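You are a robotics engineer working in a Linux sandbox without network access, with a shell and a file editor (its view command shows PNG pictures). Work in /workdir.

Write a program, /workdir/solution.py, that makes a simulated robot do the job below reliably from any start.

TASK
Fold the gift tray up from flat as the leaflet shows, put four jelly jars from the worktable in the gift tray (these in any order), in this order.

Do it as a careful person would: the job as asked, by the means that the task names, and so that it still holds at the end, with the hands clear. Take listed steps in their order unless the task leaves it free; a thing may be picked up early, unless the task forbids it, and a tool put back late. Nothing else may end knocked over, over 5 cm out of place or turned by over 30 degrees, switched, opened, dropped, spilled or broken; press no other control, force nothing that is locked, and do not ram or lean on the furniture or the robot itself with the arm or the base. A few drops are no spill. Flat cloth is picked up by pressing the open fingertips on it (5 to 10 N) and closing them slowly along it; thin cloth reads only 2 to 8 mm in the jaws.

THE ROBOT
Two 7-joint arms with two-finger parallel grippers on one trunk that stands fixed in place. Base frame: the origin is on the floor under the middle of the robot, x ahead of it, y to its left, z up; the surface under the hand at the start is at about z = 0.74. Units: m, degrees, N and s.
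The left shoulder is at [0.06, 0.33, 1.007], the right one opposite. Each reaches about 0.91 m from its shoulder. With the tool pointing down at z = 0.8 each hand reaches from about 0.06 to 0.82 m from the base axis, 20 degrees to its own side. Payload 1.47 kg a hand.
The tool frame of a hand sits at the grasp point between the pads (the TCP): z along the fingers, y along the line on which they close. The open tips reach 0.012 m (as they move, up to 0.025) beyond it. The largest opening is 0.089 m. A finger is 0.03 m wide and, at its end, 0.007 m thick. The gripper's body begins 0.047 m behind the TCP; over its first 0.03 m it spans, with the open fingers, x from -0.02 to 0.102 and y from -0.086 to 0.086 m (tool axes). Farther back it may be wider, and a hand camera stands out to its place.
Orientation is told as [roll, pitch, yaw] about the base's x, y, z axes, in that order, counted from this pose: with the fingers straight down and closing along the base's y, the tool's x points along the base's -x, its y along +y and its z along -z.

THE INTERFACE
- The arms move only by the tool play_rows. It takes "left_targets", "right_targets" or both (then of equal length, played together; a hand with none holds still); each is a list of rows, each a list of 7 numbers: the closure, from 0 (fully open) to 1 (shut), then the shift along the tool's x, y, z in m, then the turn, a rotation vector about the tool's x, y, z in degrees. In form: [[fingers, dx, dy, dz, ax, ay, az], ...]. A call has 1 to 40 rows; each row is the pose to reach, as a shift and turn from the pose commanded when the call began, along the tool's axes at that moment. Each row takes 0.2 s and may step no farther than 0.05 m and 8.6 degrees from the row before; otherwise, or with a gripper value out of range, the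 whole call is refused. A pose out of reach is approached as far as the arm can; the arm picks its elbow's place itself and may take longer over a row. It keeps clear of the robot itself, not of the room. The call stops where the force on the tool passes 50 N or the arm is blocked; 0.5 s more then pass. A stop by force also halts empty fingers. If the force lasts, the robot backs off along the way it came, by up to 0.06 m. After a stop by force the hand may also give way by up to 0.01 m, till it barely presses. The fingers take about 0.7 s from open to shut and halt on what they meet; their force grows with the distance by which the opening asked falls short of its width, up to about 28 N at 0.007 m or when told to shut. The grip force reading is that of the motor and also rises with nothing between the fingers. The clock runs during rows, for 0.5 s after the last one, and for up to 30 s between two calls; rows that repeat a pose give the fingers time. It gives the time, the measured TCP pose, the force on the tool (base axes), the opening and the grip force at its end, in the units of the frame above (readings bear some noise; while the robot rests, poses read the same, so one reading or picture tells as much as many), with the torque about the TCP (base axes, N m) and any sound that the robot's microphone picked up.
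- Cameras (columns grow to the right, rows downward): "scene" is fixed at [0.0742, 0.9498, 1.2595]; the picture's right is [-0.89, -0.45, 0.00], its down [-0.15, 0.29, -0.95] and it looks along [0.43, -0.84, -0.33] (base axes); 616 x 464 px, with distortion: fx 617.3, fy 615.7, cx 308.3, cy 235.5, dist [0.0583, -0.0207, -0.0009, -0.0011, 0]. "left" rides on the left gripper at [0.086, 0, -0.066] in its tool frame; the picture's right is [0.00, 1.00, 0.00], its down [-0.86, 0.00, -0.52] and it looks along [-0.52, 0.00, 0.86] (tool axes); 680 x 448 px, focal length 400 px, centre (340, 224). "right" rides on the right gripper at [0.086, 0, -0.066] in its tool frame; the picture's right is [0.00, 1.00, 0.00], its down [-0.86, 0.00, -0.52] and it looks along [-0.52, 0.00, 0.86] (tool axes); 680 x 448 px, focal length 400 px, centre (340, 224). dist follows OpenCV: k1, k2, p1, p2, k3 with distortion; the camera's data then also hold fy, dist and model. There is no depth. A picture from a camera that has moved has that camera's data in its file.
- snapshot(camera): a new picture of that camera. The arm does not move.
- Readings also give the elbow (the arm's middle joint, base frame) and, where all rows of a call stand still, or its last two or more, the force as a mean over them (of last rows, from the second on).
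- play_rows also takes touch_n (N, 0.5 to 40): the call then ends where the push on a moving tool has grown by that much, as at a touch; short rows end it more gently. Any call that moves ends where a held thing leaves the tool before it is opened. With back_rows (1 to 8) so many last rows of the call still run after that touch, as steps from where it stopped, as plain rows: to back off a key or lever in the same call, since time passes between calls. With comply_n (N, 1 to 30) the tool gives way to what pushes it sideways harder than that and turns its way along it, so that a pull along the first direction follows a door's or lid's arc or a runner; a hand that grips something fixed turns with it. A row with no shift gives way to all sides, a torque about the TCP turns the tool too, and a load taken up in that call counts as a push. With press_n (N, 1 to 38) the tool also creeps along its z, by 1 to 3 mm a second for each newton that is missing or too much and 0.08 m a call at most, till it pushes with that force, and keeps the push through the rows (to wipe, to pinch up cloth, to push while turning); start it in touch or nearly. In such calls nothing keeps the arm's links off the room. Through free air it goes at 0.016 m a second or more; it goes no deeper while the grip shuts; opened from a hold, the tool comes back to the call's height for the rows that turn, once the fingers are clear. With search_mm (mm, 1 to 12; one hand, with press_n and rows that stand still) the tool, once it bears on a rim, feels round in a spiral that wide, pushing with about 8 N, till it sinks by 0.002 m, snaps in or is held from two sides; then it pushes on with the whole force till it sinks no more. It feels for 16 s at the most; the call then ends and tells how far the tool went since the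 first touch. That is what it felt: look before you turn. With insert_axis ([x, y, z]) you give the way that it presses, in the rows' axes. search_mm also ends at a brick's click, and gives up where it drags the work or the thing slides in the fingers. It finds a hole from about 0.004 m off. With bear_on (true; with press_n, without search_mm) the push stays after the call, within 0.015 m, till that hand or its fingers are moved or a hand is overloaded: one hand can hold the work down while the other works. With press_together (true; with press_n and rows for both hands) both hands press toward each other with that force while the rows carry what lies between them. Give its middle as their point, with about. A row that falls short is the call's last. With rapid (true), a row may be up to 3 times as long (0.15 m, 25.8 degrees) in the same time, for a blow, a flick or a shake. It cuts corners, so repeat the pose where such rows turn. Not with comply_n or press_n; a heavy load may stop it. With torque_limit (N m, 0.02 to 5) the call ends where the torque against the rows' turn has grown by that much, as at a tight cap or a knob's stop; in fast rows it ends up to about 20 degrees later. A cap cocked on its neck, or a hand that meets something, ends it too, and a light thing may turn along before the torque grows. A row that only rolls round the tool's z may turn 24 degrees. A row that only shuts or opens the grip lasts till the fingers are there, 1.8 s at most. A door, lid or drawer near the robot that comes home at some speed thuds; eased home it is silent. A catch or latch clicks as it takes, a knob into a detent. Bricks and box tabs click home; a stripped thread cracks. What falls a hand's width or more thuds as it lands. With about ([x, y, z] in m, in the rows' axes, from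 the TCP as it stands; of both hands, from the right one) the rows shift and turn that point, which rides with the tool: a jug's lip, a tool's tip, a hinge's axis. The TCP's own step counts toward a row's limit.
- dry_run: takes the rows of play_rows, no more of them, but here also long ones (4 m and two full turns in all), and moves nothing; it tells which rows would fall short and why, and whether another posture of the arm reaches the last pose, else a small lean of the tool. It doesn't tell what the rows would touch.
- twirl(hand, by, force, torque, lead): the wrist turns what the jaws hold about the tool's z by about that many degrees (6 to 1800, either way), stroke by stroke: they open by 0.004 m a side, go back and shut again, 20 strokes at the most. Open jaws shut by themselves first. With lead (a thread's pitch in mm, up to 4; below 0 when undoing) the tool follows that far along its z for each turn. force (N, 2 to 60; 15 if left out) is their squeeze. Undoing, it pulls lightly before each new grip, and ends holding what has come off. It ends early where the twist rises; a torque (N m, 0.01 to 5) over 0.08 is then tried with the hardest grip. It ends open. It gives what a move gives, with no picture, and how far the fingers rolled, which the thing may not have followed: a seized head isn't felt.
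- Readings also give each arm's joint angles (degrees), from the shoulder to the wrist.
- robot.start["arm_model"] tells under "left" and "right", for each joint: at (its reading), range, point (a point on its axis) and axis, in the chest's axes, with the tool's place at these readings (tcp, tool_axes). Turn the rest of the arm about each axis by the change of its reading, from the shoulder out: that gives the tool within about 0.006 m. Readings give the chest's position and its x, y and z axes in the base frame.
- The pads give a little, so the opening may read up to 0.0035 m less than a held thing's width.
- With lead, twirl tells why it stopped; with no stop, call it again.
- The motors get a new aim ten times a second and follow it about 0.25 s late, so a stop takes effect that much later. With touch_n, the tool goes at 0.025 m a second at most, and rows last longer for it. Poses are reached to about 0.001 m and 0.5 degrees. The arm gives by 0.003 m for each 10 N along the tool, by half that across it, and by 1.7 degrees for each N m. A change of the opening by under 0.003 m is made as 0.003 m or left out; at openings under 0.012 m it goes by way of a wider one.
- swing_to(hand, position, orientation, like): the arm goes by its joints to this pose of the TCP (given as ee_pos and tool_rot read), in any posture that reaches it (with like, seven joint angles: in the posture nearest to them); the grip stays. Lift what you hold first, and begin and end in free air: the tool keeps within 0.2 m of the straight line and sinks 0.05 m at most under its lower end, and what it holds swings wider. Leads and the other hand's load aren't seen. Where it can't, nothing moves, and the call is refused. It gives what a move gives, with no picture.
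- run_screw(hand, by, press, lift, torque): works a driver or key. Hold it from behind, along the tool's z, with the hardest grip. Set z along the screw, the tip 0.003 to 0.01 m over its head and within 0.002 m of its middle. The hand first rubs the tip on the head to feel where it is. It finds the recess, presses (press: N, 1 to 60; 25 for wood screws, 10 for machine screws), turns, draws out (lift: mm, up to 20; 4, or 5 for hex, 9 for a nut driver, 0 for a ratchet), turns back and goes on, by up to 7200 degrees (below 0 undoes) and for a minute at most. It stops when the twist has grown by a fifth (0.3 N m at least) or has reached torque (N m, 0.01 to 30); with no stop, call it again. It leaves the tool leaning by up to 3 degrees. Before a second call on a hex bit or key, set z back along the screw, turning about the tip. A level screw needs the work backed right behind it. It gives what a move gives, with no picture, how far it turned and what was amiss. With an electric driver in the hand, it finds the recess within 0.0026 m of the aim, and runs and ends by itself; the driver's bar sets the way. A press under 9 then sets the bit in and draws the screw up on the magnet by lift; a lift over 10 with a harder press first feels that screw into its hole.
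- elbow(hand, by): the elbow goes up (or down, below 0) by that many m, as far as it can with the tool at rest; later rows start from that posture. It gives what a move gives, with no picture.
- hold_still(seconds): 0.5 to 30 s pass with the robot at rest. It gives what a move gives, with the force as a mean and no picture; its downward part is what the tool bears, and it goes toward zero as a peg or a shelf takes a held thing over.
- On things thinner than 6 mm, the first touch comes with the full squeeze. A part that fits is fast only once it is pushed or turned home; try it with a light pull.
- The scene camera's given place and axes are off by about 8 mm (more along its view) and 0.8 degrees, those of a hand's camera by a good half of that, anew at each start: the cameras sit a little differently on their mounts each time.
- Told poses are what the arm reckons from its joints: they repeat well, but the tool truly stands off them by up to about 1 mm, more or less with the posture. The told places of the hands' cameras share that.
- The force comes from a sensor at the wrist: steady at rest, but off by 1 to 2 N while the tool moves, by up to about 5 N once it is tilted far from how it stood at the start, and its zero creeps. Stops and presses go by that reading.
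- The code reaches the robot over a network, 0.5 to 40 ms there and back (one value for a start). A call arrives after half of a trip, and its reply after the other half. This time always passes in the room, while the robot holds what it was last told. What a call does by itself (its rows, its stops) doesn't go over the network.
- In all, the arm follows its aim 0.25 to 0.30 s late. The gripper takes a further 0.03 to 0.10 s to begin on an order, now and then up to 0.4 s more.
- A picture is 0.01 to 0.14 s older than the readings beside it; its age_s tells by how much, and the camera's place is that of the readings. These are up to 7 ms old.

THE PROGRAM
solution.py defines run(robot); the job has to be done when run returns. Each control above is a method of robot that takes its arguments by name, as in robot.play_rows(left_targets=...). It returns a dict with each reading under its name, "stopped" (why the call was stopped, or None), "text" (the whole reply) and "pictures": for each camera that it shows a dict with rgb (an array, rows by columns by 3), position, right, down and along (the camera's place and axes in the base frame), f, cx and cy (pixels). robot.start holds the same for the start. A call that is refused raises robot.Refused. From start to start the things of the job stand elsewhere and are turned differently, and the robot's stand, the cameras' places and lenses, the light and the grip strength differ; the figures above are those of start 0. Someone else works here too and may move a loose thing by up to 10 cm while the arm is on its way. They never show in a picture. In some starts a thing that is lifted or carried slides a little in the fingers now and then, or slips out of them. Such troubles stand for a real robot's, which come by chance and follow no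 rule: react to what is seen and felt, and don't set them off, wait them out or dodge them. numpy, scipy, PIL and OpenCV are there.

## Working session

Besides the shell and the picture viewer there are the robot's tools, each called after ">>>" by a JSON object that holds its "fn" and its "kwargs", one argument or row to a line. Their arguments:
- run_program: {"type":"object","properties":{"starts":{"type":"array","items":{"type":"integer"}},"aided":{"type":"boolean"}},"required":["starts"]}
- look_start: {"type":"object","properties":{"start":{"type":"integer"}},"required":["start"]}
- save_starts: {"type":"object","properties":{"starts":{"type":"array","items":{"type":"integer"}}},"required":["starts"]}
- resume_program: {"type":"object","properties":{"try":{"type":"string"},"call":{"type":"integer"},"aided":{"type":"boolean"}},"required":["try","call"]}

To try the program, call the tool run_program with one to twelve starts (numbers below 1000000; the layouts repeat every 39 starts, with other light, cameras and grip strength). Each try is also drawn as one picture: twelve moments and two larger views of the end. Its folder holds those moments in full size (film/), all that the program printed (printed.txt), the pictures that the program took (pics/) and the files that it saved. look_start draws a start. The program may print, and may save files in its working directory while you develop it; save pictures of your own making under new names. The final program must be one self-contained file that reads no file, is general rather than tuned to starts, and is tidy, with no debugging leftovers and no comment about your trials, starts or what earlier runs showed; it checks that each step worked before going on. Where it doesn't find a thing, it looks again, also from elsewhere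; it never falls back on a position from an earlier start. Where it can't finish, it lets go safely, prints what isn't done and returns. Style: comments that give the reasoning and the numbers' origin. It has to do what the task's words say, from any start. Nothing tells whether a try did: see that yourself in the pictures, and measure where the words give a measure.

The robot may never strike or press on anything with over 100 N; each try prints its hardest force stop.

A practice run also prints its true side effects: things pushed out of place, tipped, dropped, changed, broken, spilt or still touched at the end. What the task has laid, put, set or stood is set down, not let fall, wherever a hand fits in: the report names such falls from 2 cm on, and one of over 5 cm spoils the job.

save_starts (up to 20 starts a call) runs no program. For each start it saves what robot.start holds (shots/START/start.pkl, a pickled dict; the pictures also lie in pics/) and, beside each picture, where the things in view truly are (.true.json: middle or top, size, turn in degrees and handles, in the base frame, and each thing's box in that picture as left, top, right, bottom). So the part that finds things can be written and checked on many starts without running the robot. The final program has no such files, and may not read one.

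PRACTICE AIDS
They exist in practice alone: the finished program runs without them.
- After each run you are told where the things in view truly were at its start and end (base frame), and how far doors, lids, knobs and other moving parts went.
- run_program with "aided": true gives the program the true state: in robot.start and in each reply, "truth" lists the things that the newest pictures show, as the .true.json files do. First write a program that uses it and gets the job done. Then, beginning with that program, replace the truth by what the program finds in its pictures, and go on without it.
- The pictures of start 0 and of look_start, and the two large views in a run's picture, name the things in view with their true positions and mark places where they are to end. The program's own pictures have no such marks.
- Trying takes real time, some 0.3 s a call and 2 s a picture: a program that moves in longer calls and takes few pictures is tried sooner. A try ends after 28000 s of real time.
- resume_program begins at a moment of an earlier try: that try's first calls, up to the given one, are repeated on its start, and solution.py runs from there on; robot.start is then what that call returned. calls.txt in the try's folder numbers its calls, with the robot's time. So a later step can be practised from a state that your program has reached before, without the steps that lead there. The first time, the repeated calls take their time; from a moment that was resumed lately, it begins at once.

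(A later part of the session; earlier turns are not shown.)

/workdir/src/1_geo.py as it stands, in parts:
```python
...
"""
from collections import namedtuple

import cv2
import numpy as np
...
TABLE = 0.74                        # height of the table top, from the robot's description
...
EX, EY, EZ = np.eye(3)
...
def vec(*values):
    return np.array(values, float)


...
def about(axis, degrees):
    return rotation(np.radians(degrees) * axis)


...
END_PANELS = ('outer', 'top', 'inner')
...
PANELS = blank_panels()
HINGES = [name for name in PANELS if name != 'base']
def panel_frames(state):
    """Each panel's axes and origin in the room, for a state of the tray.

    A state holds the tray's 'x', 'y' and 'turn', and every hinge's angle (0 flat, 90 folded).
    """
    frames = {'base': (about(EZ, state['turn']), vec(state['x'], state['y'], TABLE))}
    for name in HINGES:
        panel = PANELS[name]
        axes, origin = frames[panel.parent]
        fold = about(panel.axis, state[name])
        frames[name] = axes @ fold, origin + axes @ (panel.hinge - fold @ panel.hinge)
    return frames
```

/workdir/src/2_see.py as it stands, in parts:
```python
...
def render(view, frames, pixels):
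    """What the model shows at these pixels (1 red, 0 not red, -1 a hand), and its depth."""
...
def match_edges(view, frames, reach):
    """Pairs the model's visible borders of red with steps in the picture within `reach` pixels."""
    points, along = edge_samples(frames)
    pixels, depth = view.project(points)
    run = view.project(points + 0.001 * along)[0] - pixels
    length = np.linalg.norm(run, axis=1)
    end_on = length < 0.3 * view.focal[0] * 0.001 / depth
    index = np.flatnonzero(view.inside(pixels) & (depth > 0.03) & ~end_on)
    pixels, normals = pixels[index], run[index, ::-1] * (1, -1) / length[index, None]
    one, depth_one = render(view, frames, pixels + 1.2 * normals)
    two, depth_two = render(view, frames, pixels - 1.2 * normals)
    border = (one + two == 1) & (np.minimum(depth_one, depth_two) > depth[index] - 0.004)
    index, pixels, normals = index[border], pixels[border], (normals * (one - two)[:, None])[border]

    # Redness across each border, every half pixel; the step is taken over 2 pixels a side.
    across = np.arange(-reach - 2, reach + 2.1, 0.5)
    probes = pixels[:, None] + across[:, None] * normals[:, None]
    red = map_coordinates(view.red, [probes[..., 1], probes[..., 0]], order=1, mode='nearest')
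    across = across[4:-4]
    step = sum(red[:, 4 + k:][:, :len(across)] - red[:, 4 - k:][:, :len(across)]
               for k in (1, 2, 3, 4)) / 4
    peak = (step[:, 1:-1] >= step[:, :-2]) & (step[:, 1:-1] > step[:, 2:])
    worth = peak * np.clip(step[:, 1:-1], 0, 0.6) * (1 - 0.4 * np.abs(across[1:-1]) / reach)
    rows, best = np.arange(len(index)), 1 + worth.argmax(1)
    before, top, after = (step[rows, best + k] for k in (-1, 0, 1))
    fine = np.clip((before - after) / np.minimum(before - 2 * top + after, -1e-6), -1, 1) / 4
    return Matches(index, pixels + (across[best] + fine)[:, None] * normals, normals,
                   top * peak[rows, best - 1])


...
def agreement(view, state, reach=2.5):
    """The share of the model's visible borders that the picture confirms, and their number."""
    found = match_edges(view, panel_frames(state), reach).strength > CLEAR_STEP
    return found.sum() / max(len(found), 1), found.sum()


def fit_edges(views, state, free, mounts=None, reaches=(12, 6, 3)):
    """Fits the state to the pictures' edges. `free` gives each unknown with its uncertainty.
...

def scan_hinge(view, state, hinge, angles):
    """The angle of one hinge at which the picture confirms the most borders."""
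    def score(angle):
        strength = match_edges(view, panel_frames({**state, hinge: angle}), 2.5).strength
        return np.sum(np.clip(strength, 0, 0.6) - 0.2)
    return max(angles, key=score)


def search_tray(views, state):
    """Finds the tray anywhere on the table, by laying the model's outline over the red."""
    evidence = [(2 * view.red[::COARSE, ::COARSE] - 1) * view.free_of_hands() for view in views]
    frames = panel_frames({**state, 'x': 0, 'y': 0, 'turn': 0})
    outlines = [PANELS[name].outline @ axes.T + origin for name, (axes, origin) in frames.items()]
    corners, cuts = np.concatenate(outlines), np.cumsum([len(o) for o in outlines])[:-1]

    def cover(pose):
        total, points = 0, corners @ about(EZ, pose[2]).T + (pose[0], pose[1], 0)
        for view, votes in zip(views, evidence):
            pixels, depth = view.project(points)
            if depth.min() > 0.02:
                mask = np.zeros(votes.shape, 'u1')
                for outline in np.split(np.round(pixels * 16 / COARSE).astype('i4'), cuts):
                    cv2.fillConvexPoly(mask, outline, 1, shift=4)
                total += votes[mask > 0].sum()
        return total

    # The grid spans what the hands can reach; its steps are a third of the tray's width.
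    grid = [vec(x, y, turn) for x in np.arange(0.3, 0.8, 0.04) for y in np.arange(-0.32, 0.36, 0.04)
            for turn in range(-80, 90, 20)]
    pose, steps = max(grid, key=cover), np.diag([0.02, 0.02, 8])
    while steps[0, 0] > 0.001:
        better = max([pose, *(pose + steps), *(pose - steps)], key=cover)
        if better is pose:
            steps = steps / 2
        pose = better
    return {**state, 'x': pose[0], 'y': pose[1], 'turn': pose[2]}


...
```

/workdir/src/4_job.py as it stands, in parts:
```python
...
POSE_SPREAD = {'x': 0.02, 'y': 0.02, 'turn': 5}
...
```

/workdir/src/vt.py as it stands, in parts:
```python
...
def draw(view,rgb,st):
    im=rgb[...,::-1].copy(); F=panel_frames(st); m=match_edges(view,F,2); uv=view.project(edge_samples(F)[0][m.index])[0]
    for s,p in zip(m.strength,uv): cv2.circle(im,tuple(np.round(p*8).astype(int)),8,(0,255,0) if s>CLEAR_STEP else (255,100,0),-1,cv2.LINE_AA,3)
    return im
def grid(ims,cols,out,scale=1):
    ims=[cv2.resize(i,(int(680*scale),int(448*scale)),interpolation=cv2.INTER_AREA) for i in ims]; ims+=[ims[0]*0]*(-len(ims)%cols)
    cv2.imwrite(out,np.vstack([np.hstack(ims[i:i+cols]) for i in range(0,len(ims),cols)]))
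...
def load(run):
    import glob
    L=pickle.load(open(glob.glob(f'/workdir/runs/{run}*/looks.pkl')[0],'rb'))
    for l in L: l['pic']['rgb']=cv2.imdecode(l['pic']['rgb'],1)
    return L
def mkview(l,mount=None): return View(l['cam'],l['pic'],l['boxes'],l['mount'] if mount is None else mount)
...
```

```bash
cd /workdir && cat src/5_jars.py src/dbg.py src/mk.sh src/raw.py src/vt.py
```

```text
    # ---- filling

    def survey(self, hand, farther=0.0):
        """The jars that a hand's camera sees on the table, behind the tray."""
        self.arms.travel(hand, Pose(vec(self.edge[0] + 0.2 + farther, WORK_Y + 0.1 * SIDE[hand], TABLE + 0.25),
                                    leaning(0, 48), OPEN))
        jars = [jar for jar in find_lids(self.view(hand)) if not self.in_tray(jar)]
        self.stand_by(hand)
        return jars

    def stand_by(self, hand):
        self.arms.rise(hand, 0.12)
        self.arms.travel(hand, Pose(vec(self.edge[0] + 0.08, WORK_Y + 0.27 * SIDE[hand], TABLE + 0.25), leaning(0, 15)))

    def in_tray(self, jar):
        x, y, _ = np.abs(self.tray.from_room(vec(*jar, TABLE)))
        return x < WALL_HINGE and y < END_HINGE

    def look_into_tray(self, hand):
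        """Measures the tray, and gives the places of the jars in it, in its frame."""
        self.arms.rise(hand, 0.12)
        self.arms.travel(hand, Pose(self.tray.to_room(vec(-0.04, 0, 0.2)), leaning(0, 28), OPEN))
        view = self.view(hand)
        state = fit_edges([view], self.tray.state, POSE_SPREAD)
        if agreement(view, state)[0] > 0.5:
            self.tray.state = state
        else:
            view = self.look(hand)
        return [self.tray.from_room(vec(*jar, TABLE))[:2]
                for jar in find_lids(view, TABLE + CARD + JAR_HEIGHT) if self.in_tray(jar)]

    def pick(self, hand, jar, others):
        """Takes a jar and lifts it over the tray's walls. Gives the hand's lean, or None."""
        arms = self.arms
        _, heading, lean = plan_grasp(hand, jar, others)
        for back, height, opening in ((0.04, 0.11, OPEN), (0.01, 0.06, JAR_OPENING)):
            axes = leaning(heading, lean)
            ahead = vec(*cos_sin(heading), 0)
            arms.travel(hand, Pose(vec(*jar, TABLE + GRIP_HEIGHT + height) - back * ahead, axes, opening))
            seen = sorted(find_lids(self.view(hand)), key=lambda lid: np.linalg.norm(lid - jar))
            if not seen or np.linalg.norm(seen[0] - jar) > 0.015:
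                return None
            jar = seen[0]
        place = vec(*jar, TABLE + GRIP_HEIGHT)
        if arms.move(hand, Pose(place + 0.04 * EZ)) and arms.move(hand, Pose(place), touch_n=6):
            arms.move(hand, Pose(opening=0.0), Pose())
        if not self.has_jar(hand):
            arms.move(hand, Pose(opening=JAR_OPENING), Pose())
            return None
        self.carrier = hand
        arms.move(hand, Pose(place + CARRY * EZ))
        return lean

    def has_jar(self, hand):
        """The pads give by up to 3.5 mm, so a jar reads 0.039 to 0.043."""
        return self.arms.aim[hand].opening == 0 and 0.033 < self.arms.opening(hand) < 0.047

    def put_down(self, hand):
        """Lowers the jar till it stands, and lets go."""
        arms = self.arms
        if self.has_jar(hand):
            floor = vec(*arms.aim[hand].place[:2], TABLE + GRIP_HEIGHT - 0.006)
            arms.move(hand, Pose(floor), touch_n=5)
        arms.move(hand, Pose(opening=JAR_OPENING), Pose())
        self.carrier = None
        arms.rise(hand, 0.12)

    def fill(self):
        """Stands four jars in the tray, two by two."""
        loose = []
        placed = self.look_into_tray('left')
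        hand = 'left'
        for _ in range(12):
            if len(placed) >= 4:
                return
            if not loose:
                self.stand_by(hand)
                for jar in self.survey('left') + self.survey('right'):
                    if all(np.linalg.norm(jar - known) > 0.025 for known in loose):
                        loose.append(jar)
            if not loose:
                raise Unfinished(f'no more jars are to be seen; {len(placed)} of 4 are in the tray')
            loose.sort(key=lambda jar: jar[0])
            jar = loose.pop(0)
            if hand != jar_hand(jar):
                self.stand_by(hand)
                hand = jar_hand(jar)
            lean = self.pick(hand, jar, loose)
            if lean is None:
                loose = []
                continue
            spot = next(spot for spot in SPOTS if all(np.linalg.norm(spot - jar) > 0.035 for jar in placed))
            self.arms.move(hand, Pose(self.tray.to_room(vec(*spot, GRIP_HEIGHT + CARRY)), leaning(self.tray.state['turn'], lean)))
            self.put_down(hand)
            before, placed = placed, self.look_into_tray(hand)
            if len(placed) <= len(before):
                loose = []
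        raise Unfinished(f'only {len(placed)} of 4 jars are in the tray')

    def withdraw(self):
        """Sets down what is held, lets go of the tray and takes both hands clear."""
        if self.carrier:
            self.put_down(self.carrier)
        self.let_go()
        for hand in SIDE:
            self.arms.rise(hand, 0.2)


GRIP_HEIGHT = 0.046     # of the TCP over a jar's foot: the links stay over its neighbours' lids
CARRY = 0.075           # how far a jar is lifted: 16 mm over the walls and the other lids
JAR_OPENING = 0.056     # 6 mm of room on each side of a jar
SPOTS = [vec(x, y) for x in (0.0255, -0.0255) for y in (0.043, -0.043)]


def leaning(heading, lean):
    """Tool axes with the fingers pointing `lean` ahead of straight down, and the camera on top."""
    return about(EZ, heading) @ about(EY, -lean) @ upright(180)


def jar_hand(jar):
    return 'left' if jar[1] > -0.01 else 'right'


def plan_grasp(hand, jar, others):
    """The room left by the other jars, and the heading and lean with which to take this one."""
    reach = jar - (0.06, 0.33 * SIDE[hand])
    direct = np.degrees(np.arctan2(reach[1], reach[0]))
    lean = np.clip(28 + 400 * (np.linalg.norm(reach) - 0.8), 28, 52)

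    def room(heading):
        gaps = [0.012]
        for other in others:
            ahead, aside, _ = about(EZ, -heading) @ vec(*(other - jar), 0)
            gaps.append(np.hypot(max(abs(ahead + 0.008) - 0.033, 0), max(abs(aside) - 0.044, 0)) - JAR_RADIUS)
        return min(gaps)

    heading = max(direct + np.arange(-30, 31, 5), key=lambda h: room(h) - 1e-4 * abs(h - direct / 2))
    return room(heading), heading, lean


def run(robot):
    job = Job(robot)
    try:
        job.fold()
        job.fill()
    except (Unfinished, robot.Refused) as trouble:
        print('Not finished:', trouble)
    job.withdraw()

# ======================= development overlay (never in the final file) =======================
import pickle, time, traceback
np.set_printoptions(precision=4, suppress=True, linewidth=200)
TRUTH={}; THINGS=[]; LOOKS=[]; STAGE=['']; NCALL=[0]; RAW=[]
def _truth_state():
    if 'gift tray' not in TRUTH: return None
    g=TRUTH['gift tray']; st=dict(x=g['centre'][0],y=g['centre'][1],turn=(g['yaw']+180)%180-90)
    for n,t in TRUTH.items():
        if 'now' in t and n.startswith('gift tray'): st[t['key']]=t['now']
    return st
class Spy:
    def __init__(s,r): s.r=r; s.start=r.start; s.Refused=r.Refused; s.note(r.start); s.t=0
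    def note(s,rep):
        t=rep.get('truth'); s.t=rep.get('t',getattr(s,'t',0))
        if t:
            t=t['things'] if isinstance(t,dict) else t; THINGS[:]=t
            for x in sorted(t,key=lambda x:x['name']!='gift tray'):
                if 'now' in x and x['name'].startswith('gift tray') and 'gift tray' in TRUTH:
                    g=TRUTH['gift tray']; w=x['name'].split()[2:]; c=about(EZ,-((g['yaw']+180)%180-90))@(vec(*x['pivot'])-vec(*g['centre'])); sx,sy=int(np.sign(c[0])),int(np.sign(c[1]))
                    x['key']=TRUTH[x['name']]['key'] if x['name'] in TRUTH else ('ear',sx,sy) if w[-1]=='ear' else ('top',sy) if w[-1]=='top' else (w[1],sy) if len(w)==3 else ('wall',sx)
                TRUTH[x['name']]=x
    def __getattr__(s,n):
        def f(**k):
            rep=getattr(s.r,n)(**k); NCALL[0]+=1; s.note(rep)
            odd=[key for key in rep if key.startswith(('left hand','right hand'))]
            h=k.get('hand') or ('left' if 'left_targets' in k else 'right')
            if n!='snapshot': RAW.append((NCALL[0],STAGE[0],n,h,{a:b for a,b in k.items() if 'targets' not in a},{a:b for a,b in rep.items() if a not in('pictures','truth')}))
            if odd or rep.get('stopped') and not ('touch_n' in k and STAGE[0]=='put_down'): print('  !',NCALL[0],STAGE[0],h[0],odd and odd[0][:90],(rep.get('stopped') or '')[8:70],rep.get(h+'_ft_force'))
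            if rep.get('heard'): print('  heard',NCALL[0],rep['heard'])
            return rep
        return f
def _short(k): return k[0][0]+''.join('-+'[v>0] for v in k[1:])
def _tell(job):
    st=job.tray.state; tr=_truth_state() or {}
    e='(%+.0f %+.0f %+.1f)'%tuple((st[k]-tr[k])*m for k,m in (('x',1000),('y',1000),('turn',1))) if tr else ''
    sb=job.behind_edge(job.tray.origin)*1000 if job.edge else 0
    return 'sb%.0f y%.0f t%.1f%s '%(sb,st['y']*1000,st['turn'],e)+' '.join('%s%.0f'%(_short(k),st[k])+('/%.0f'%tr[k] if k in tr and abs(tr[k]-st[k])>2 else '') for k in HINGES if abs(st[k])>1.5 or abs(tr.get(k,0))>2)
_agree=agreement; AG=[None]
def agreement(*a): AG[0]=_agree(*a); return AG[0]
def _wrap(name,loud):
    old=getattr(Job,name)
    def new(self,*a,**k):
        before=STAGE[0]
        if loud: STAGE[0]=name
        n0=NCALL[0]
        try: r=old(self,*a,**k)
        finally: STAGE[0]=before
        if name=='look': print('   . %d %s %.2f/%d'%(NCALL[0],a[0][0],*AG[0]),_tell(self))
        elif name=='measure_edge': print('edge',np.round(self.edge,4) if self.edge else None)
        elif name=='calibrate': print('cal',a[0],np.round(self.mounts[a[0]]*1000,1),_tell(self))
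        elif name in('survey','look_into_tray'): print(name,n0,np.round(np.array(r),3).tolist())
        elif loud>1: print('%s%s %d-%d t=%.0f ->%s'%(name,[x for x in a if isinstance(x,(str,int))],n0,NCALL[0],self.robot.t,r),_tell(self) if loud>2 else 'o%.4f'%self.arms.opening(a[0]))
        return r
    setattr(Job,name,new)
for _n,_l in dict(look=0,measure_edge=0,calibrate=1,slide=1,secure=1,approach=1,land=1,park=1,prepare=3,crease_back_wall=3,fold_wall=3,fold_ear=3,raise_end=2,roll_end=2,press_tabs=2,fold_end=3,survey=1,look_into_tray=1,pick=2,put_down=1).items(): _wrap(_n,_l)
_view=Job.view
def _v(self,camera):
    pic=self.robot.snapshot(camera=camera)['pictures'][camera]
    LOOKS.append(dict(call=NCALL[0],tag=STAGE[0],cam=camera,pic={**pic,'rgb':cv2.imencode('.png',pic['rgb'])[1]},truth=_truth_state(),things=list(THINGS),boxes=self.arms.boxes(),mount=self.mounts[camera].copy(),state=dict(self.tray.state),edge=self.edge,
        job=dict(facing=dict(self.facing),holder=self.holder,mounts=dict(self.mounts),aim={h:tuple(p) for h,p in self.arms.aim.items()})))
    return View(camera,pic,self.arms.boxes(),self.mounts[camera])
Job.view=_v
_run=run
def _save(): pickle.dump(LOOKS,open('looks.pkl','wb')); pickle.dump(RAW,open('raw.pkl','wb'))
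def run(robot):
    try: _run(Spy(robot))
    except Exception: traceback.print_exc(file=__import__('sys').stdout)
    finally:
        _save(); print('END',NCALL[0],'calls'+' '*int(QUIET))
QUIET=0
#!/bin/bash
cd /workdir; cat src/1_geo.py src/2_see.py src/3_arms.py src/4_job.py src/5_jars.py > solution.py; for f in "$@"; do cat src/$f.py >> solution.py; done; python3 -m py_compile solution.py
import pickle,sys,glob
R=pickle.load(open(glob.glob(f'/workdir/runs/{sys.argv[1]}*/raw.pkl')[0],'rb'))
for n,st,f,h,k,r in R:
    if int(sys.argv[2])<=n<=int(sys.argv[3]): print(n,st,f[:4],h[0],k,'t%.1f'%r['t'],r[h+'_ee_pos'],r[h+'_tool_rot'],'F',r[h+'_ft_force'],'o',r[h+'_opening'],r[h+'_finger_force'],r.get('heard') or '',(r['stopped'] or '')[:40])
import pickle,json,time
exec(open('/workdir/src/1_geo.py').read()+open('/workdir/src/2_see.py').read())
np.set_printoptions(precision=4,suppress=True,linewidth=200)
def from_rpy(r): return Rotation.from_euler('xyz',r,degrees=True).as_matrix()@upright(0)
def boxes(last): return [b for h in SIDE for b in hand_boxes(np.array(last[h+'_ee_pos']),from_rpy(last[h+'_tool_rot']),last[h+'_opening'])]
def truth_state(tr):
    g=tr['gift tray']; st=dict({k:0.0 for k in HINGES},x=g['centre'][0],y=g['centre'][1],turn=(g['yaw']+180)%180-90)
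    for n,t in tr.items():
        if 'now' not in t: continue
        w=n.split()[2:]; c=about(EZ,-st['turn'])@(vec(*t['pivot'])-vec(st['x'],st['y'],0)); sx,sy=int(np.sign(c[0])),int(np.sign(c[1]))
        st[('ear',sx,sy) if w[-1]=='ear' else ('top',sy) if w[-1]=='top' else (w[1],sy) if len(w)==3 else ('wall',sx)]=t['now']
    return st
def draw(view,rgb,st):
    im=rgb[...,::-1].copy(); F=panel_frames(st); m=match_edges(view,F,2); uv=view.project(edge_samples(F)[0][m.index])[0]
    for s,p in zip(m.strength,uv): cv2.circle(im,tuple(np.round(p*8).astype(int)),8,(0,255,0) if s>CLEAR_STEP else (255,100,0),-1,cv2.LINE_AA,3)
    return im
def grid(ims,cols,out,scale=1):
    ims=[cv2.resize(i,(int(680*scale),int(448*scale)),interpolation=cv2.INTER_AREA) for i in ims]; ims+=[ims[0]*0]*(-len(ims)%cols)
    cv2.imwrite(out,np.vstack([np.hstack(ims[i:i+cols]) for i in range(0,len(ims),cols)]))
def things(s,c):
    t=json.load(open(f'/workdir/shots/{s}/pics/000_{c}.true.json')); return t['things'] if isinstance(t,dict) else t
def load(run):
    import glob
    L=pickle.load(open(glob.glob(f'/workdir/runs/{run}*/looks.pkl')[0],'rb'))
    for l in L: l['pic']['rgb']=cv2.imdecode(l['pic']['rgb'],1)
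    return L
def mkview(l,mount=None): return View(l['cam'],l['pic'],l['boxes'],l['mount'] if mount is None else mount)
POSE_SPREAD={'x':0.02,'y':0.02,'turn':5}
```

```bash
cd /workdir && cat runs/031*/printed.txt; python3 - <<'E'
import pickle,glob
R=pickle.load(open(glob.glob('runs/031*/raw.pkl')[0],'rb'))
for n,st,f,h,k,r in R:
    if 225<=n<=268: print(n,st,f[:4],h[0],'t%.1f'%r['t'],r['left_ee_pos'],r['left_tool_rot'],'FL',r['left_ft_force'],'o',r['left_opening'],'|',r['right_ee_pos'],r['right_ft_force'],r.get('heard') or '',(r['stopped'] or '')[:40])
E
```

```text
edge [0.4322 0.2325]
   . 10 l 0.68/193 sb163 y97 t-39.4(+9 +8 -0.4) 
   . 24 l 0.82/256 sb59 y33 t-17.2(+4 +10 -0.2) 
   . 33 l 0.78/227 sb51 y20 t-8.3(+2 +15 -0.3) 
   . 41 l 0.74/213 sb53 y13 t-4.0(+2 +13 +0.0) 
   . 49 l 0.74/216 sb52 y12 t-2.7(+1 +13 +0.3) 
cal left [ 6.9  4.2 -1.7  6.2  9.8  1.3] sb50 y0 t-2.9(-1 +1 +0.1) 
cal right [-1.9  3.6  7.2  6.6 -1.5  8.4] sb50 y-1 t-2.7(-1 +0 +0.3) 
edge [ 0.4217 -0.0875]
prepare[] 0-77 t=129 ->None sb60 y-1 t-2.7(-1 +0 +0.3) 
   . 80 l 0.99/283 sb62 y-0 t-2.8(+0 +1 +0.2) 
   . 88 l 0.99/285 sb32 y7 t-1.0(-1 +2 +0.0) 
   . 95 r 0.99/203 sb32 y5 t-0.8(-1 -0 +0.2) 
   . 107 l 0.89/249 sb31 y10 t-2.7(-1 +1 +0.3) w+25
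crease_back_wall[] 77-107 t=186 ->None sb31 y10 t-2.7(-1 +1 +0.3) w+25
   . 110 l 0.83/241 sb31 y10 t-2.6(-1 +1 +0.4) w+25
   . 118 l 0.95/269 sb33 y12 t-1.9(-0 +1 +0.1) w+25
   . 126 l 0.95/272 sb32 y14 t-1.3(-0 +1 -0.3) w+25
   . 133 r 0.98/175 sb31 y13 t-0.9(-3 +1 +0.1) w+26
   . 141 r 0.98/169 sb40 y12 t2.7(-2 +0 +0.7) w-58/55 e--2 w+26
   . 153 r 0.99/192 sb42 y12 t2.5(-1 +0 -0.5) w-93 e---33 e-+-30/-33 w+25
fold_wall[-1] 107-153 t=288 ->None sb42 y12 t2.5(-1 +0 -0.5) w-93 e---33 e-+-33 w+25
   . 162 r 0.98/325 sb40 y12 t1.9(-1 +1 -0.1) w-92 e---33 e-+-33 w+67/64 e+--3/0
   . 176 r 0.97/346 sb41 y12 t1.8(-1 -0 -0.2) w-92 e---33 e-+-33 w+96 e+--43/-41 e++-30/-41
fold_wall[1] 153-176 t=359 ->None sb41 y12 t1.8(-1 -0 -0.2) w-92 e---33 e-+-33 w+96 e+--43/-41 e++-43/-41
   . 185 r 0.88/291 sb40 y12 t1.7(+0 +1 -0.3) w-92 e---33 e-+-33 w+96/90 e+-88 e++-43/-41
fold_ear['right', 1] 176-185 t=398 ->None sb40 y12 t1.7(+0 +1 -0.3) w-92 e---33 e-+-33 w+96/90 e+-88 e++-43/-41
   . 194 r 0.87/254 sb39 y11 t2.1(-1 +0 +0.1) w-89 e--89 e-+-33 w+97/90 e+-88 e++-43/-41
fold_ear['right', -1] 185-194 t=436 ->None sb39 y11 t2.1(-1 +0 +0.1) w-89 e--89 e-+-33 w+97/90 e+-88 e++-43/-41
   . 202 r 0.77/429 sb34 y16 t2.4(-1 +1 +0.4) w-89 e--89 e-+-33 w+99/90 e+-84/87 e++-43/-41
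   . 210 r 0.77/419 sb30 y13 t1.2(-1 +1 +0.2) w-89 e--89 e-+-33 w+100/90 e+-84/87 e++-43/-41
   . 218 r 0.77/425 sb32 y11 t1.0(-2 +1 +0.0) w-89 e--89 e-+-33 w+99/90 e+-84/87 e++-43/-41
   . 225 l 0.87/264 sb34 y13 t1.1(+0 +2 +0.1) w-88 e--89 e-+-33 w+93/90 e+-84/87 e++-43/-41
   . 234 l 0.93/274 sb34 y13 t1.1(+0 +2 +0.1) w-88 e--89 e-+-33 w+90 e+-84/87 e++86
fold_ear['left', 1] 194-234 t=532 ->None sb34 y13 t1.1(+0 +2 +0.1) w-88 e--89 e-+-33 w+90 e+-84/87 e++86
   . 243 l 0.96/289 sb34 y13 t1.1(+0 +1 +0.1) w-88 e--89 e-+90 w+90 e+-84/87 e++86
fold_ear['left', -1] 234-243 t=570 ->None sb34 y13 t1.1(+0 +1 +0.1) w-88 e--89 e-+90 w+90 e+-84/87 e++86
raise_end['left'] 243-251 t=609 ->None o0.0504
   . 253 l 0.71/207 sb35 y18 t1.2(+1 +6 +0.2) w-87 e--89 e-+88 w+90 e+-84/87 e++86/90 o+57/52 t+46/48
  ! 263 roll_end l [] in row 1 (right hand): the force on the tool passed its limit  [-1.1, 1.0, 2.6]
roll_end['left'] 253-265 t=630 ->False o0.0364
Not finished: the tray is not to be made out
END 288 calls
226 approach play l t496.0 [0.5673, 0.1304, 0.8648] [0.0, -0.2, 0.9] FL [-0.3, -0.4, -0.3] o 0.0 | [0.4584, -0.0503, 0.7668] [-4.0, -3.9, 35.6]  
227 approach play l t499.8 [0.5655, 0.1303, 0.7848] [0.2, 0.1, 0.8] FL [-0.5, -0.1, 0.3] o 0.0 | [0.4585, -0.0502, 0.7668] [-3.9, -3.6, 35.6]  
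228 approach play l t500.5 [0.5655, 0.1303, 0.7851] [0.2, 0.1, 0.9] FL [-0.4, 0.0, 0.2] o 0.0 | [0.4585, -0.0502, 0.7668] [-4.1, -3.9, 35.6]  
229 fold_ear play l t506.2 [0.4788, 0.0858, 0.7851] [0.2, 0.2, 0.9] FL [-0.5, 0.6, -0.1] o 0.0 | [0.4586, -0.0502, 0.7668] [-3.9, -3.8, 35.7]  
230 fold_ear hold r t526.7 [0.4788, 0.0862, 0.7851] [0.2, 0.1, 0.9] FL [-0.4, 0.4, -0.2] o 0.0 | [0.4589, -0.0499, 0.7668] [-3.2, -3.0, 35.1]  
231 fold_ear play l t529.3 [0.4758, 0.145, 0.7857] [0.1, 0.1, 0.9] FL [-0.5, 0.0, 0.0] o 0.0 | [0.4589, -0.0499, 0.7668] [-3.3, -3.1, 35.2]  
232 fold_ear play l t530.4 [0.476, 0.145, 0.8456] [0.1, 0.1, 0.9] FL [-0.2, 0.1, -0.4] o 0.0 | [0.4589, -0.0499, 0.7668] [-3.1, -3.1, 35.0]  
233 fold_ear play l t532.5 [0.4356, 0.1229, 0.9407] [0.1, 0.1, 0.9] FL [-0.3, 0.4, -0.4] o 0.0888 | [0.4589, -0.0499, 0.7668] [-2.9, -2.9, 34.9]  
235 approach play l t534.9 [0.3406, 0.1335, 0.8644] [-0.4, 0.0, 1.3] FL [0.0, 0.1, 0.4] o 0.0 | [0.459, -0.0499, 0.7668] [-3.0, -3.0, 34.8]  
236 approach play l t538.6 [0.3406, 0.1352, 0.7851] [0.1, -0.1, 1.3] FL [0.0, 0.4, 0.1] o 0.0 | [0.459, -0.0498, 0.7668] [-2.9, -2.5, 34.9]  
237 approach play l t539.3 [0.3409, 0.135, 0.7849] [0.1, -0.1, 1.3] FL [-0.1, 0.4, 0.0] o 0.0 | [0.459, -0.0498, 0.7668] [-2.9, -2.8, 34.6]  
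238 fold_ear play l t544.9 [0.4268, 0.0859, 0.7852] [0.2, -0.2, 1.3] FL [0.5, 0.6, 0.0] o 0.0 | [0.4592, -0.0499, 0.7669] [-2.8, -2.7, 34.2]  
239 fold_ear hold r t565.4 [0.4267, 0.086, 0.7853] [0.2, -0.1, 1.3] FL [0.4, 0.3, 0.1] o 0.0 | [0.4594, -0.0497, 0.7669] [-2.2, -2.5, 34.3]  
240 fold_ear play l t567.9 [0.4279, 0.1451, 0.7851] [0.1, -0.1, 1.3] FL [-0.3, 0.5, 0.0] o 0.0 | [0.4594, -0.0497, 0.7669] [-2.3, -2.3, 34.3]  
241 fold_ear play l t569.0 [0.4276, 0.1445, 0.8453] [0.1, -0.1, 1.3] FL [0.1, 0.0, -0.4] o 0.0 | [0.4594, -0.0497, 0.7669] [-2.2, -2.2, 34.1]  
242 fold_ear play l t570.4 [0.4361, 0.1229, 0.9419] [0.1, -0.3, 0.8] FL [-0.1, 0.1, -0.5] o 0.0888 | [0.4594, -0.0497, 0.7669] [-2.3, -2.2, 34.0]  
244 approach play l t573.3 [0.3988, 0.212, 0.8456] [-45.1, 0.6, 1.3] FL [0.1, -0.5, -0.2] o 0.0888 | [0.4594, -0.0496, 0.7669] [-2.3, -2.5, 34.4]  
245 approach play l t577.0 [0.4004, 0.2129, 0.7655] [-44.8, 0.0, 1.3] FL [0.0, -0.7, 0.2] o 0.0888 | [0.4595, -0.0496, 0.7669] [-2.2, -2.4, 34.4]  
246 approach play l t577.7 [0.4007, 0.1977, 0.7648] [-44.9, -0.5, 1.2] FL [0.2, -0.4, -0.3] o 0.0888 | [0.4595, -0.0496, 0.7669] [-1.9, -2.0, 33.5]  
247 raise_end play l t586.3 [0.4552, 0.068, 0.8481] [-24.7, -0.6, 1.0] FL [0.8, 0.6, 2.5] o 0.0504 | [0.4595, -0.0496, 0.7669] [-2.0, -2.1, 34.2]  
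248 raise_end play l t588.2 [0.4552, 0.0637, 0.8281] [-24.8, -0.6, 1.1] FL [0.4, -0.2, 2.3] o 0.0504 | [0.4596, -0.0496, 0.7669] [-2.0, -2.2, 34.1]  
249 raise_end hold r t603.7 [0.4551, 0.0636, 0.8279] [-24.8, -0.6, 1.1] FL [0.4, -0.5, 2.0] o 0.0504 | [0.4596, -0.0494, 0.7669] [-1.8, -1.8, 34.1]  
250 raise_end play l t607.7 [0.4519, 0.1556, 0.8907] [-24.9, -0.6, 1.0] FL [-0.3, -0.5, -0.3] o 0.0504 | [0.4597, -0.0494, 0.7669] [-1.9, -2.4, 34.5]  
251 raise_end play l t608.6 [0.4538, 0.1558, 0.8929] [-24.9, -0.5, 1.1] FL [0.2, -0.1, -0.4] o 0.0504 | [0.4597, -0.0494, 0.7669] [-1.7, -1.5, 33.9]  
252 fold_end play l t610.1 [0.4354, 0.1227, 0.9419] [0.0, 0.2, 1.3] FL [-0.2, 0.2, -0.1] o 0.0888 | [0.4597, -0.0494, 0.7669] [-1.6, -1.5, 34.0]  
254 roll_end play l t614.1 [0.4526, 0.2183, 0.8241] [-45.0, -0.1, 1.0] FL [0.0, -0.8, 0.1] o 0.0548 | [0.4597, -0.0494, 0.7669] [-1.7, -1.7, 33.9]  
255 roll_end play l t617.5 [0.4545, 0.1274, 0.81] [-45.0, -0.1, 1.1] FL [0.5, -0.4, 1.3] o 0.0552 | [0.4597, -0.0494, 0.7669] [-1.7, -1.5, 33.5]  
256 roll_end play l t618.7 [0.4548, 0.1231, 0.8093] [-34.2, 0.0, 1.2] FL [-0.5, -0.7, 1.5] o 0.0512 | [0.4597, -0.0494, 0.7669] [-1.2, -1.1, 33.6]  
257 roll_end play l t620.1 [0.4551, 0.1184, 0.8067] [-22.3, 0.0, 1.4] FL [-1.0, -0.4, 1.5] o 0.0475 | [0.4596, -0.049, 0.767] [-1.6, -1.1, 33.5]  
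258 roll_end play l t621.4 [0.4554, 0.1137, 0.8058] [-10.3, 0.1, 1.2] FL [-1.9, 0.1, 7.5] o 0.0432 | [0.4596, -0.049, 0.767] [-1.1, -1.3, 33.5]  
259 roll_end play l t622.5 [0.4552, 0.1109, 0.7994] [-0.3, 0.1, 1.4] FL [0.3, -0.6, 2.8] o 0.0404 | [0.4597, -0.049, 0.767] [-1.9, -1.4, 34.3]  
260 roll_end play l t623.5 [0.4553, 0.1121, 0.7886] [-0.4, 0.0, 1.3] FL [1.1, -1.4, 1.5] o 0.036 | [0.4597, -0.049, 0.767] [-1.4, -1.6, 33.9]  
261 roll_end play l t624.7 [0.4545, 0.1143, 0.7803] [0.0, 0.1, 1.3] FL [-1.0, -1.9, 0.4] o 0.0304 | [0.4597, -0.049, 0.767] [-1.3, -1.6, 33.7]  
262 roll_end play l t626.0 [0.4546, 0.113, 0.7809] [-0.5, -0.1, 1.1] FL [0.7, -8.1, -0.2] o 0.024 | [0.4597, -0.049, 0.767] [-1.5, -1.5, 33.6]  
263 roll_end play l t626.7 [0.4557, 0.1135, 0.7816] [-0.8, 0.1, 1.1] FL [-1.1, 1.0, 2.6] o 0.0187 | [0.4588, -0.0492, 0.7673] [-0.4, 0.2, 2.1]  stopped in row 1 (right hand): the force
264 roll_end play l t628.6 [0.4546, 0.1128, 0.781] [-0.8, 0.1, 1.2] FL [0.3, -0.9, 0.3] o 0.0364 | [0.46, -0.0484, 0.7674] [0.0, 0.9, 2.7]  
265 roll_end play l t630.0 [0.454, 0.1124, 0.8641] [-0.7, 0.1, 1.1] FL [-0.7, 0.2, -0.2] o 0.0364 | [0.4601, -0.0488, 0.7674] [0.7, 0.8, 2.5]  
266 fold_end play l t631.3 [0.4364, 0.1285, 0.9413] [0.0, -0.2, 1.1] FL [-0.4, 0.3, -0.2] o 0.0888 | [0.4601, -0.0488, 0.7674] [0.6, 0.2, 2.4]  
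```

```bash
cd /workdir && ls runs/031*/ runs/031*/film; ls runs | tail -5
```

```text
runs/031_start18/:
calls.txt
film
film.png
looks.pkl
pics
printed.txt
raw.pkl
solution.py

runs/031_start18/film:
00_0s.png
01_20s.png
02_60s.png
03_88s.png
04_116s.png
05_150s.png
06_208s.png
07_282s.png
08_372s.png
09_480s.png
10_633s.png
11_650s.png
027_start0
028_start0
029_start0
030_start0
031_start18
```

```bash
cd /workdir && cat > dev/v1.py <<'E'
exec(open('/workdir/src/vt.py').read())
L=load('031')
ims=[]
for l in L:
    if l['call']>=243 and l['cam']!='scene':
        print(l['call'],l['cam'],l['tag'])
        if l['call'] in (243,253,267) or len(ims)==3:
            st={**l['state'],**l['truth']}
            ims.append(draw(mkview(l),l['pic']['rgb'],st))
grid(ims[:4],2,'dev/a.png')
E
python3 dev/v1.py
```

```text
243 left fold_ear
253 left fold_end
267 left fold_end
269 left fold_end
270 right fold_end
272 left fold_end
274 left fold_end
275 right fold_end
277 left fold_end
279 left fold_end
280 right fold_end
282 left fold_end
284 left fold_end
285 right fold_end
```

View /workdir/dev/a.png

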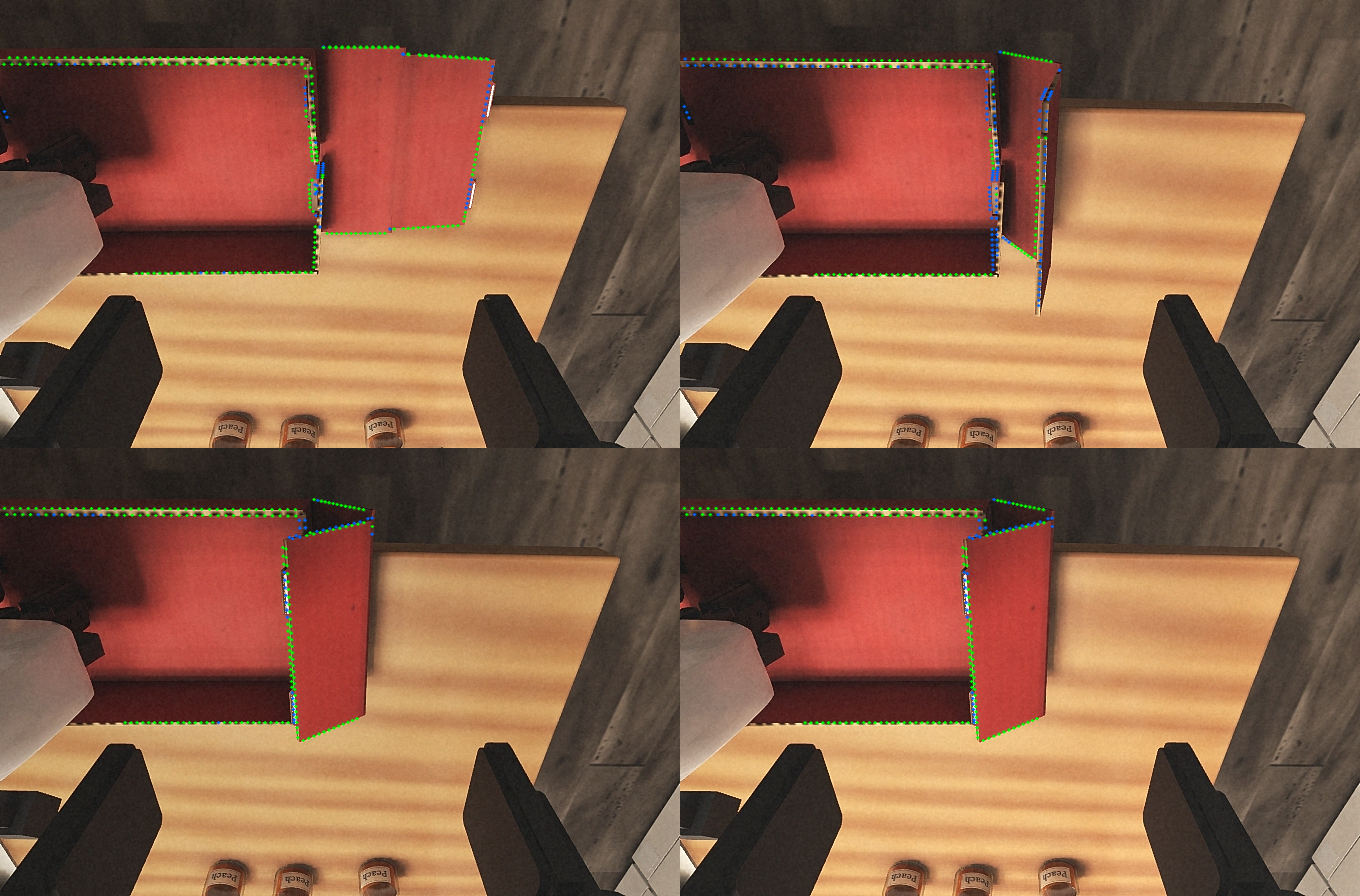

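```bash
cd /workdir && python3 - <<'E'
import re
p='src/1_geo.py'; s=open(p).read()
s=s.replace('''    A state holds the tray's 'x', 'y' and 'turn', and every hinge's angle (0 flat, 90 folded).
    """
    frames = {'base': (about(EZ, state['turn']), vec(state['x'], state['y'], TABLE))}
    for name in HINGES:
        panel = PANELS[name]
        axes, origin = frames[panel.parent]
        fold = about(panel.axis, state[name])
        frames[name] = axes @ fold, origin + axes @ (panel.hinge - fold @ panel.hinge)
    return frames
''','''    A state holds the tray's 'x', 'y' and 'turn', and the hinges' angles (0 flat, 90 folded).
    A panel whose angle is missing is left out, with all that hangs on it.
    """
    frames = {'base': (about(EZ, state['turn']), vec(state['x'], state['y'], TABLE))}
    for name, panel in PANELS.items():
        if name in state and panel.parent in frames:
            axes, origin = frames[panel.parent]
            fold = about(panel.axis, state[name])
            frames[name] = axes @ fold, origin + axes @ (panel.hinge - fold @ panel.hinge)
    return frames
''').replace("from collections import namedtuple\n","from collections import namedtuple\nfrom itertools import product\n")
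open(p,'w').write(s)
p='src/2_see.py'; s=open(p).read()
s=s.replace('''    one, depth_one = render(view, frames, pixels + 1.2 * normals)
    two, depth_two = render(view, frames, pixels - 1.2 * normals)
    border = (one + two == 1) & (np.minimum(depth_one, depth_two) > depth[index] - 0.004)
''','''    shown, nearest = render(view, frames, np.r_[pixels + 1.2 * normals, pixels - 1.2 * normals, pixels])
    one, two, _ = np.split(shown, 3)
    border = (one + two == 1) & (np.split(nearest, 3)[2] > depth[index] - 0.002)
''')
a=s.index('def scan_hinge'); b=s.index('def search_tray')
s=s[:a]+'''POSE_SPREAD = {'x': 0.02, 'y': 0.02, 'turn': 5}      # how far off a foreseen place may be


def measure_tray(view, state, scans=()):
    """Fits the tray to a picture: its place by the panels that stood still, then the others.

    Each of `scans` gives the angles to try for hinges that are searched together.
    """
    def score(candidate):
        return np.sum(np.clip(match_edges(view, panel_frames(candidate), 3).strength, 0, 0.6) - 0.2)

    state = {key: value for key, value in state.items() if not any(key in scan for scan in scans)}
    state = fit_edges([view], state, POSE_SPREAD, reaches=(16, 8, 4))
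    for scan in scans:
        state = max(({**state, **dict(zip(scan, angles))} for angles in product(*scan.values())), key=score)
    bent = {hinge: 3 for hinge in HINGES if state[hinge]}
    return fit_edges([view], state, {**POSE_SPREAD, **bent}, reaches=(5, 3))


'''+s[b:]
open(p,'w').write(s)
E
sed -i '/^POSE_SPREAD/d' src/4_job.py src/vt.py
cat > dev/v2.py <<'E'
exec(open('/workdir/src/vt.py').read())
def short(k): return k[0][0]+''.join('-+'[v>0] for v in k[1:])
def tell(st,tr): return '(%+.0f %+.0f %+.1f)'%tuple((st[k]-tr[k])*m for k,m in (('x',1000),('y',1000),('turn',1)))+' '.join('%s%.0f'%(short(k),st[k])+('/%.0f'%tr[k] if abs(tr[k]-st[k])>2 else '') for k in HINGES if abs(st[k])>1.5 or abs(tr.get(k,0))>2)
L=load('031')
sy=1
outer,top,inner=((n,sy) for n in END_PANELS)
S={107:[{('wall',1):range(0,60,2)}],141:[{('wall',-1):range(0,130,2)},{('ear',-1,-1):range(-70,10,3)}],153:[{('wall',-1):range(0,130,2)},{('ear',-1,-1):range(-70,10,3)}],
162:[{('wall',1):range(0,130,2)},{('ear',1,-1):range(-70,10,3)}],176:[{('wall',1):range(0,130,2)},{('ear',1,-1):range(-70,10,3)}],
185:[{('wall',1):range(70,110,2)},{('ear',1,-1):range(-70,130,3)}],194:[{('wall',-1):range(70,110,2)},{('ear',-1,-1):range(-70,130,3)}],
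234:[{('wall',1):range(70,110,2)},{('ear',1,1):range(-70,130,3)}],243:[{('wall',-1):range(70,110,2)},{('ear',-1,1):range(-70,130,3)}]}
for c in (253,267,272): S[c]=[{outer:range(0,96,3)},{top:range(0,91,15),inner:range(-15,110,3)}]
for l in L:
    if l['call'] in S:
        t=time.time(); v=mkview(l); st=l['state'] if l['call']!=272 else prev
        st=measure_tray(v,st,S[l['call']]); prev=st
        print(l['call'],'%.1fs %.2f/%d'%(time.time()-t,*agreement(v,st)),tell(st,l['truth']))
E
python3 dev/v2.py
```

```text
107 0.9s 0.89/249 (-1 +1 +0.3)w+25
141 1.6s 0.99/165 (-1 +0 +0.5)w-56 e--2/0 w+26
153 1.7s 0.99/192 (-1 +0 -0.4)w-93 e---33 e-+-30/-33 w+25
162 1.7s 0.96/332 (-1 +1 -0.1)w-92 e---32 e-+-33 w+11/64 e+-2/0
176 1.8s 0.98/357 (-0 -0 -0.2)w-92 e---32 e-+-33 w+96 e+--43/-41 e++-30/-41
185 1.7s 0.93/344 (+0 +1 -0.3)w-92 e---32 e-+-33 w+91 e+-89 e++-43/-41
194 1.7s 0.89/318 (+0 +1 -0.3)w-88 e--89 e-+-33 w+97/90 e+-88 e++-43/-41
234 1.7s 0.94/341 (+1 +2 +0.2)w-88 e--89 e-+-33 w+90 e+-84/87 e++86
243 1.7s 0.96/343 (+0 +1 +0.3)w-87 e--89 e-+89 w+90 e+-84/87 e++86
253 5.9s 0.91/404 (+1 +1 +0.1)w-87 e--89 e-+89 w+90 e+-84/87 e++86/90 o+53 t+44/48 i+4/2
267 5.8s 0.89/299 (+1 +1 +0.3)w-87 e--89 e-+87 w+91 e+-84/87 e++86 o+52 t+45/52 i+51/40
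272 7.6s 0.89/442 (+0 +1 +0.1)w-88 e--90 e-+86/89 w+90 e+-84/87 e++83/87 o+52 t+57/52 i+36/40
```

```bash
cd /workdir && cat > dev/v1.py <<'E'
exec(open('/workdir/src/vt.py').read())
L=load('031')
ims=[]
for l in L:
    if l['call'] in (162,):
        st={**l['state'],**l['truth']}
        ims.append(draw(mkview(l),l['pic']['rgb'],st))
        st['wall',1]=11
        ims.append(draw(mkview(l),l['pic']['rgb'],st))
grid(ims[:4],2,'dev/a.png')
E
python3 dev/v1.py
```

```text
(no output)
```

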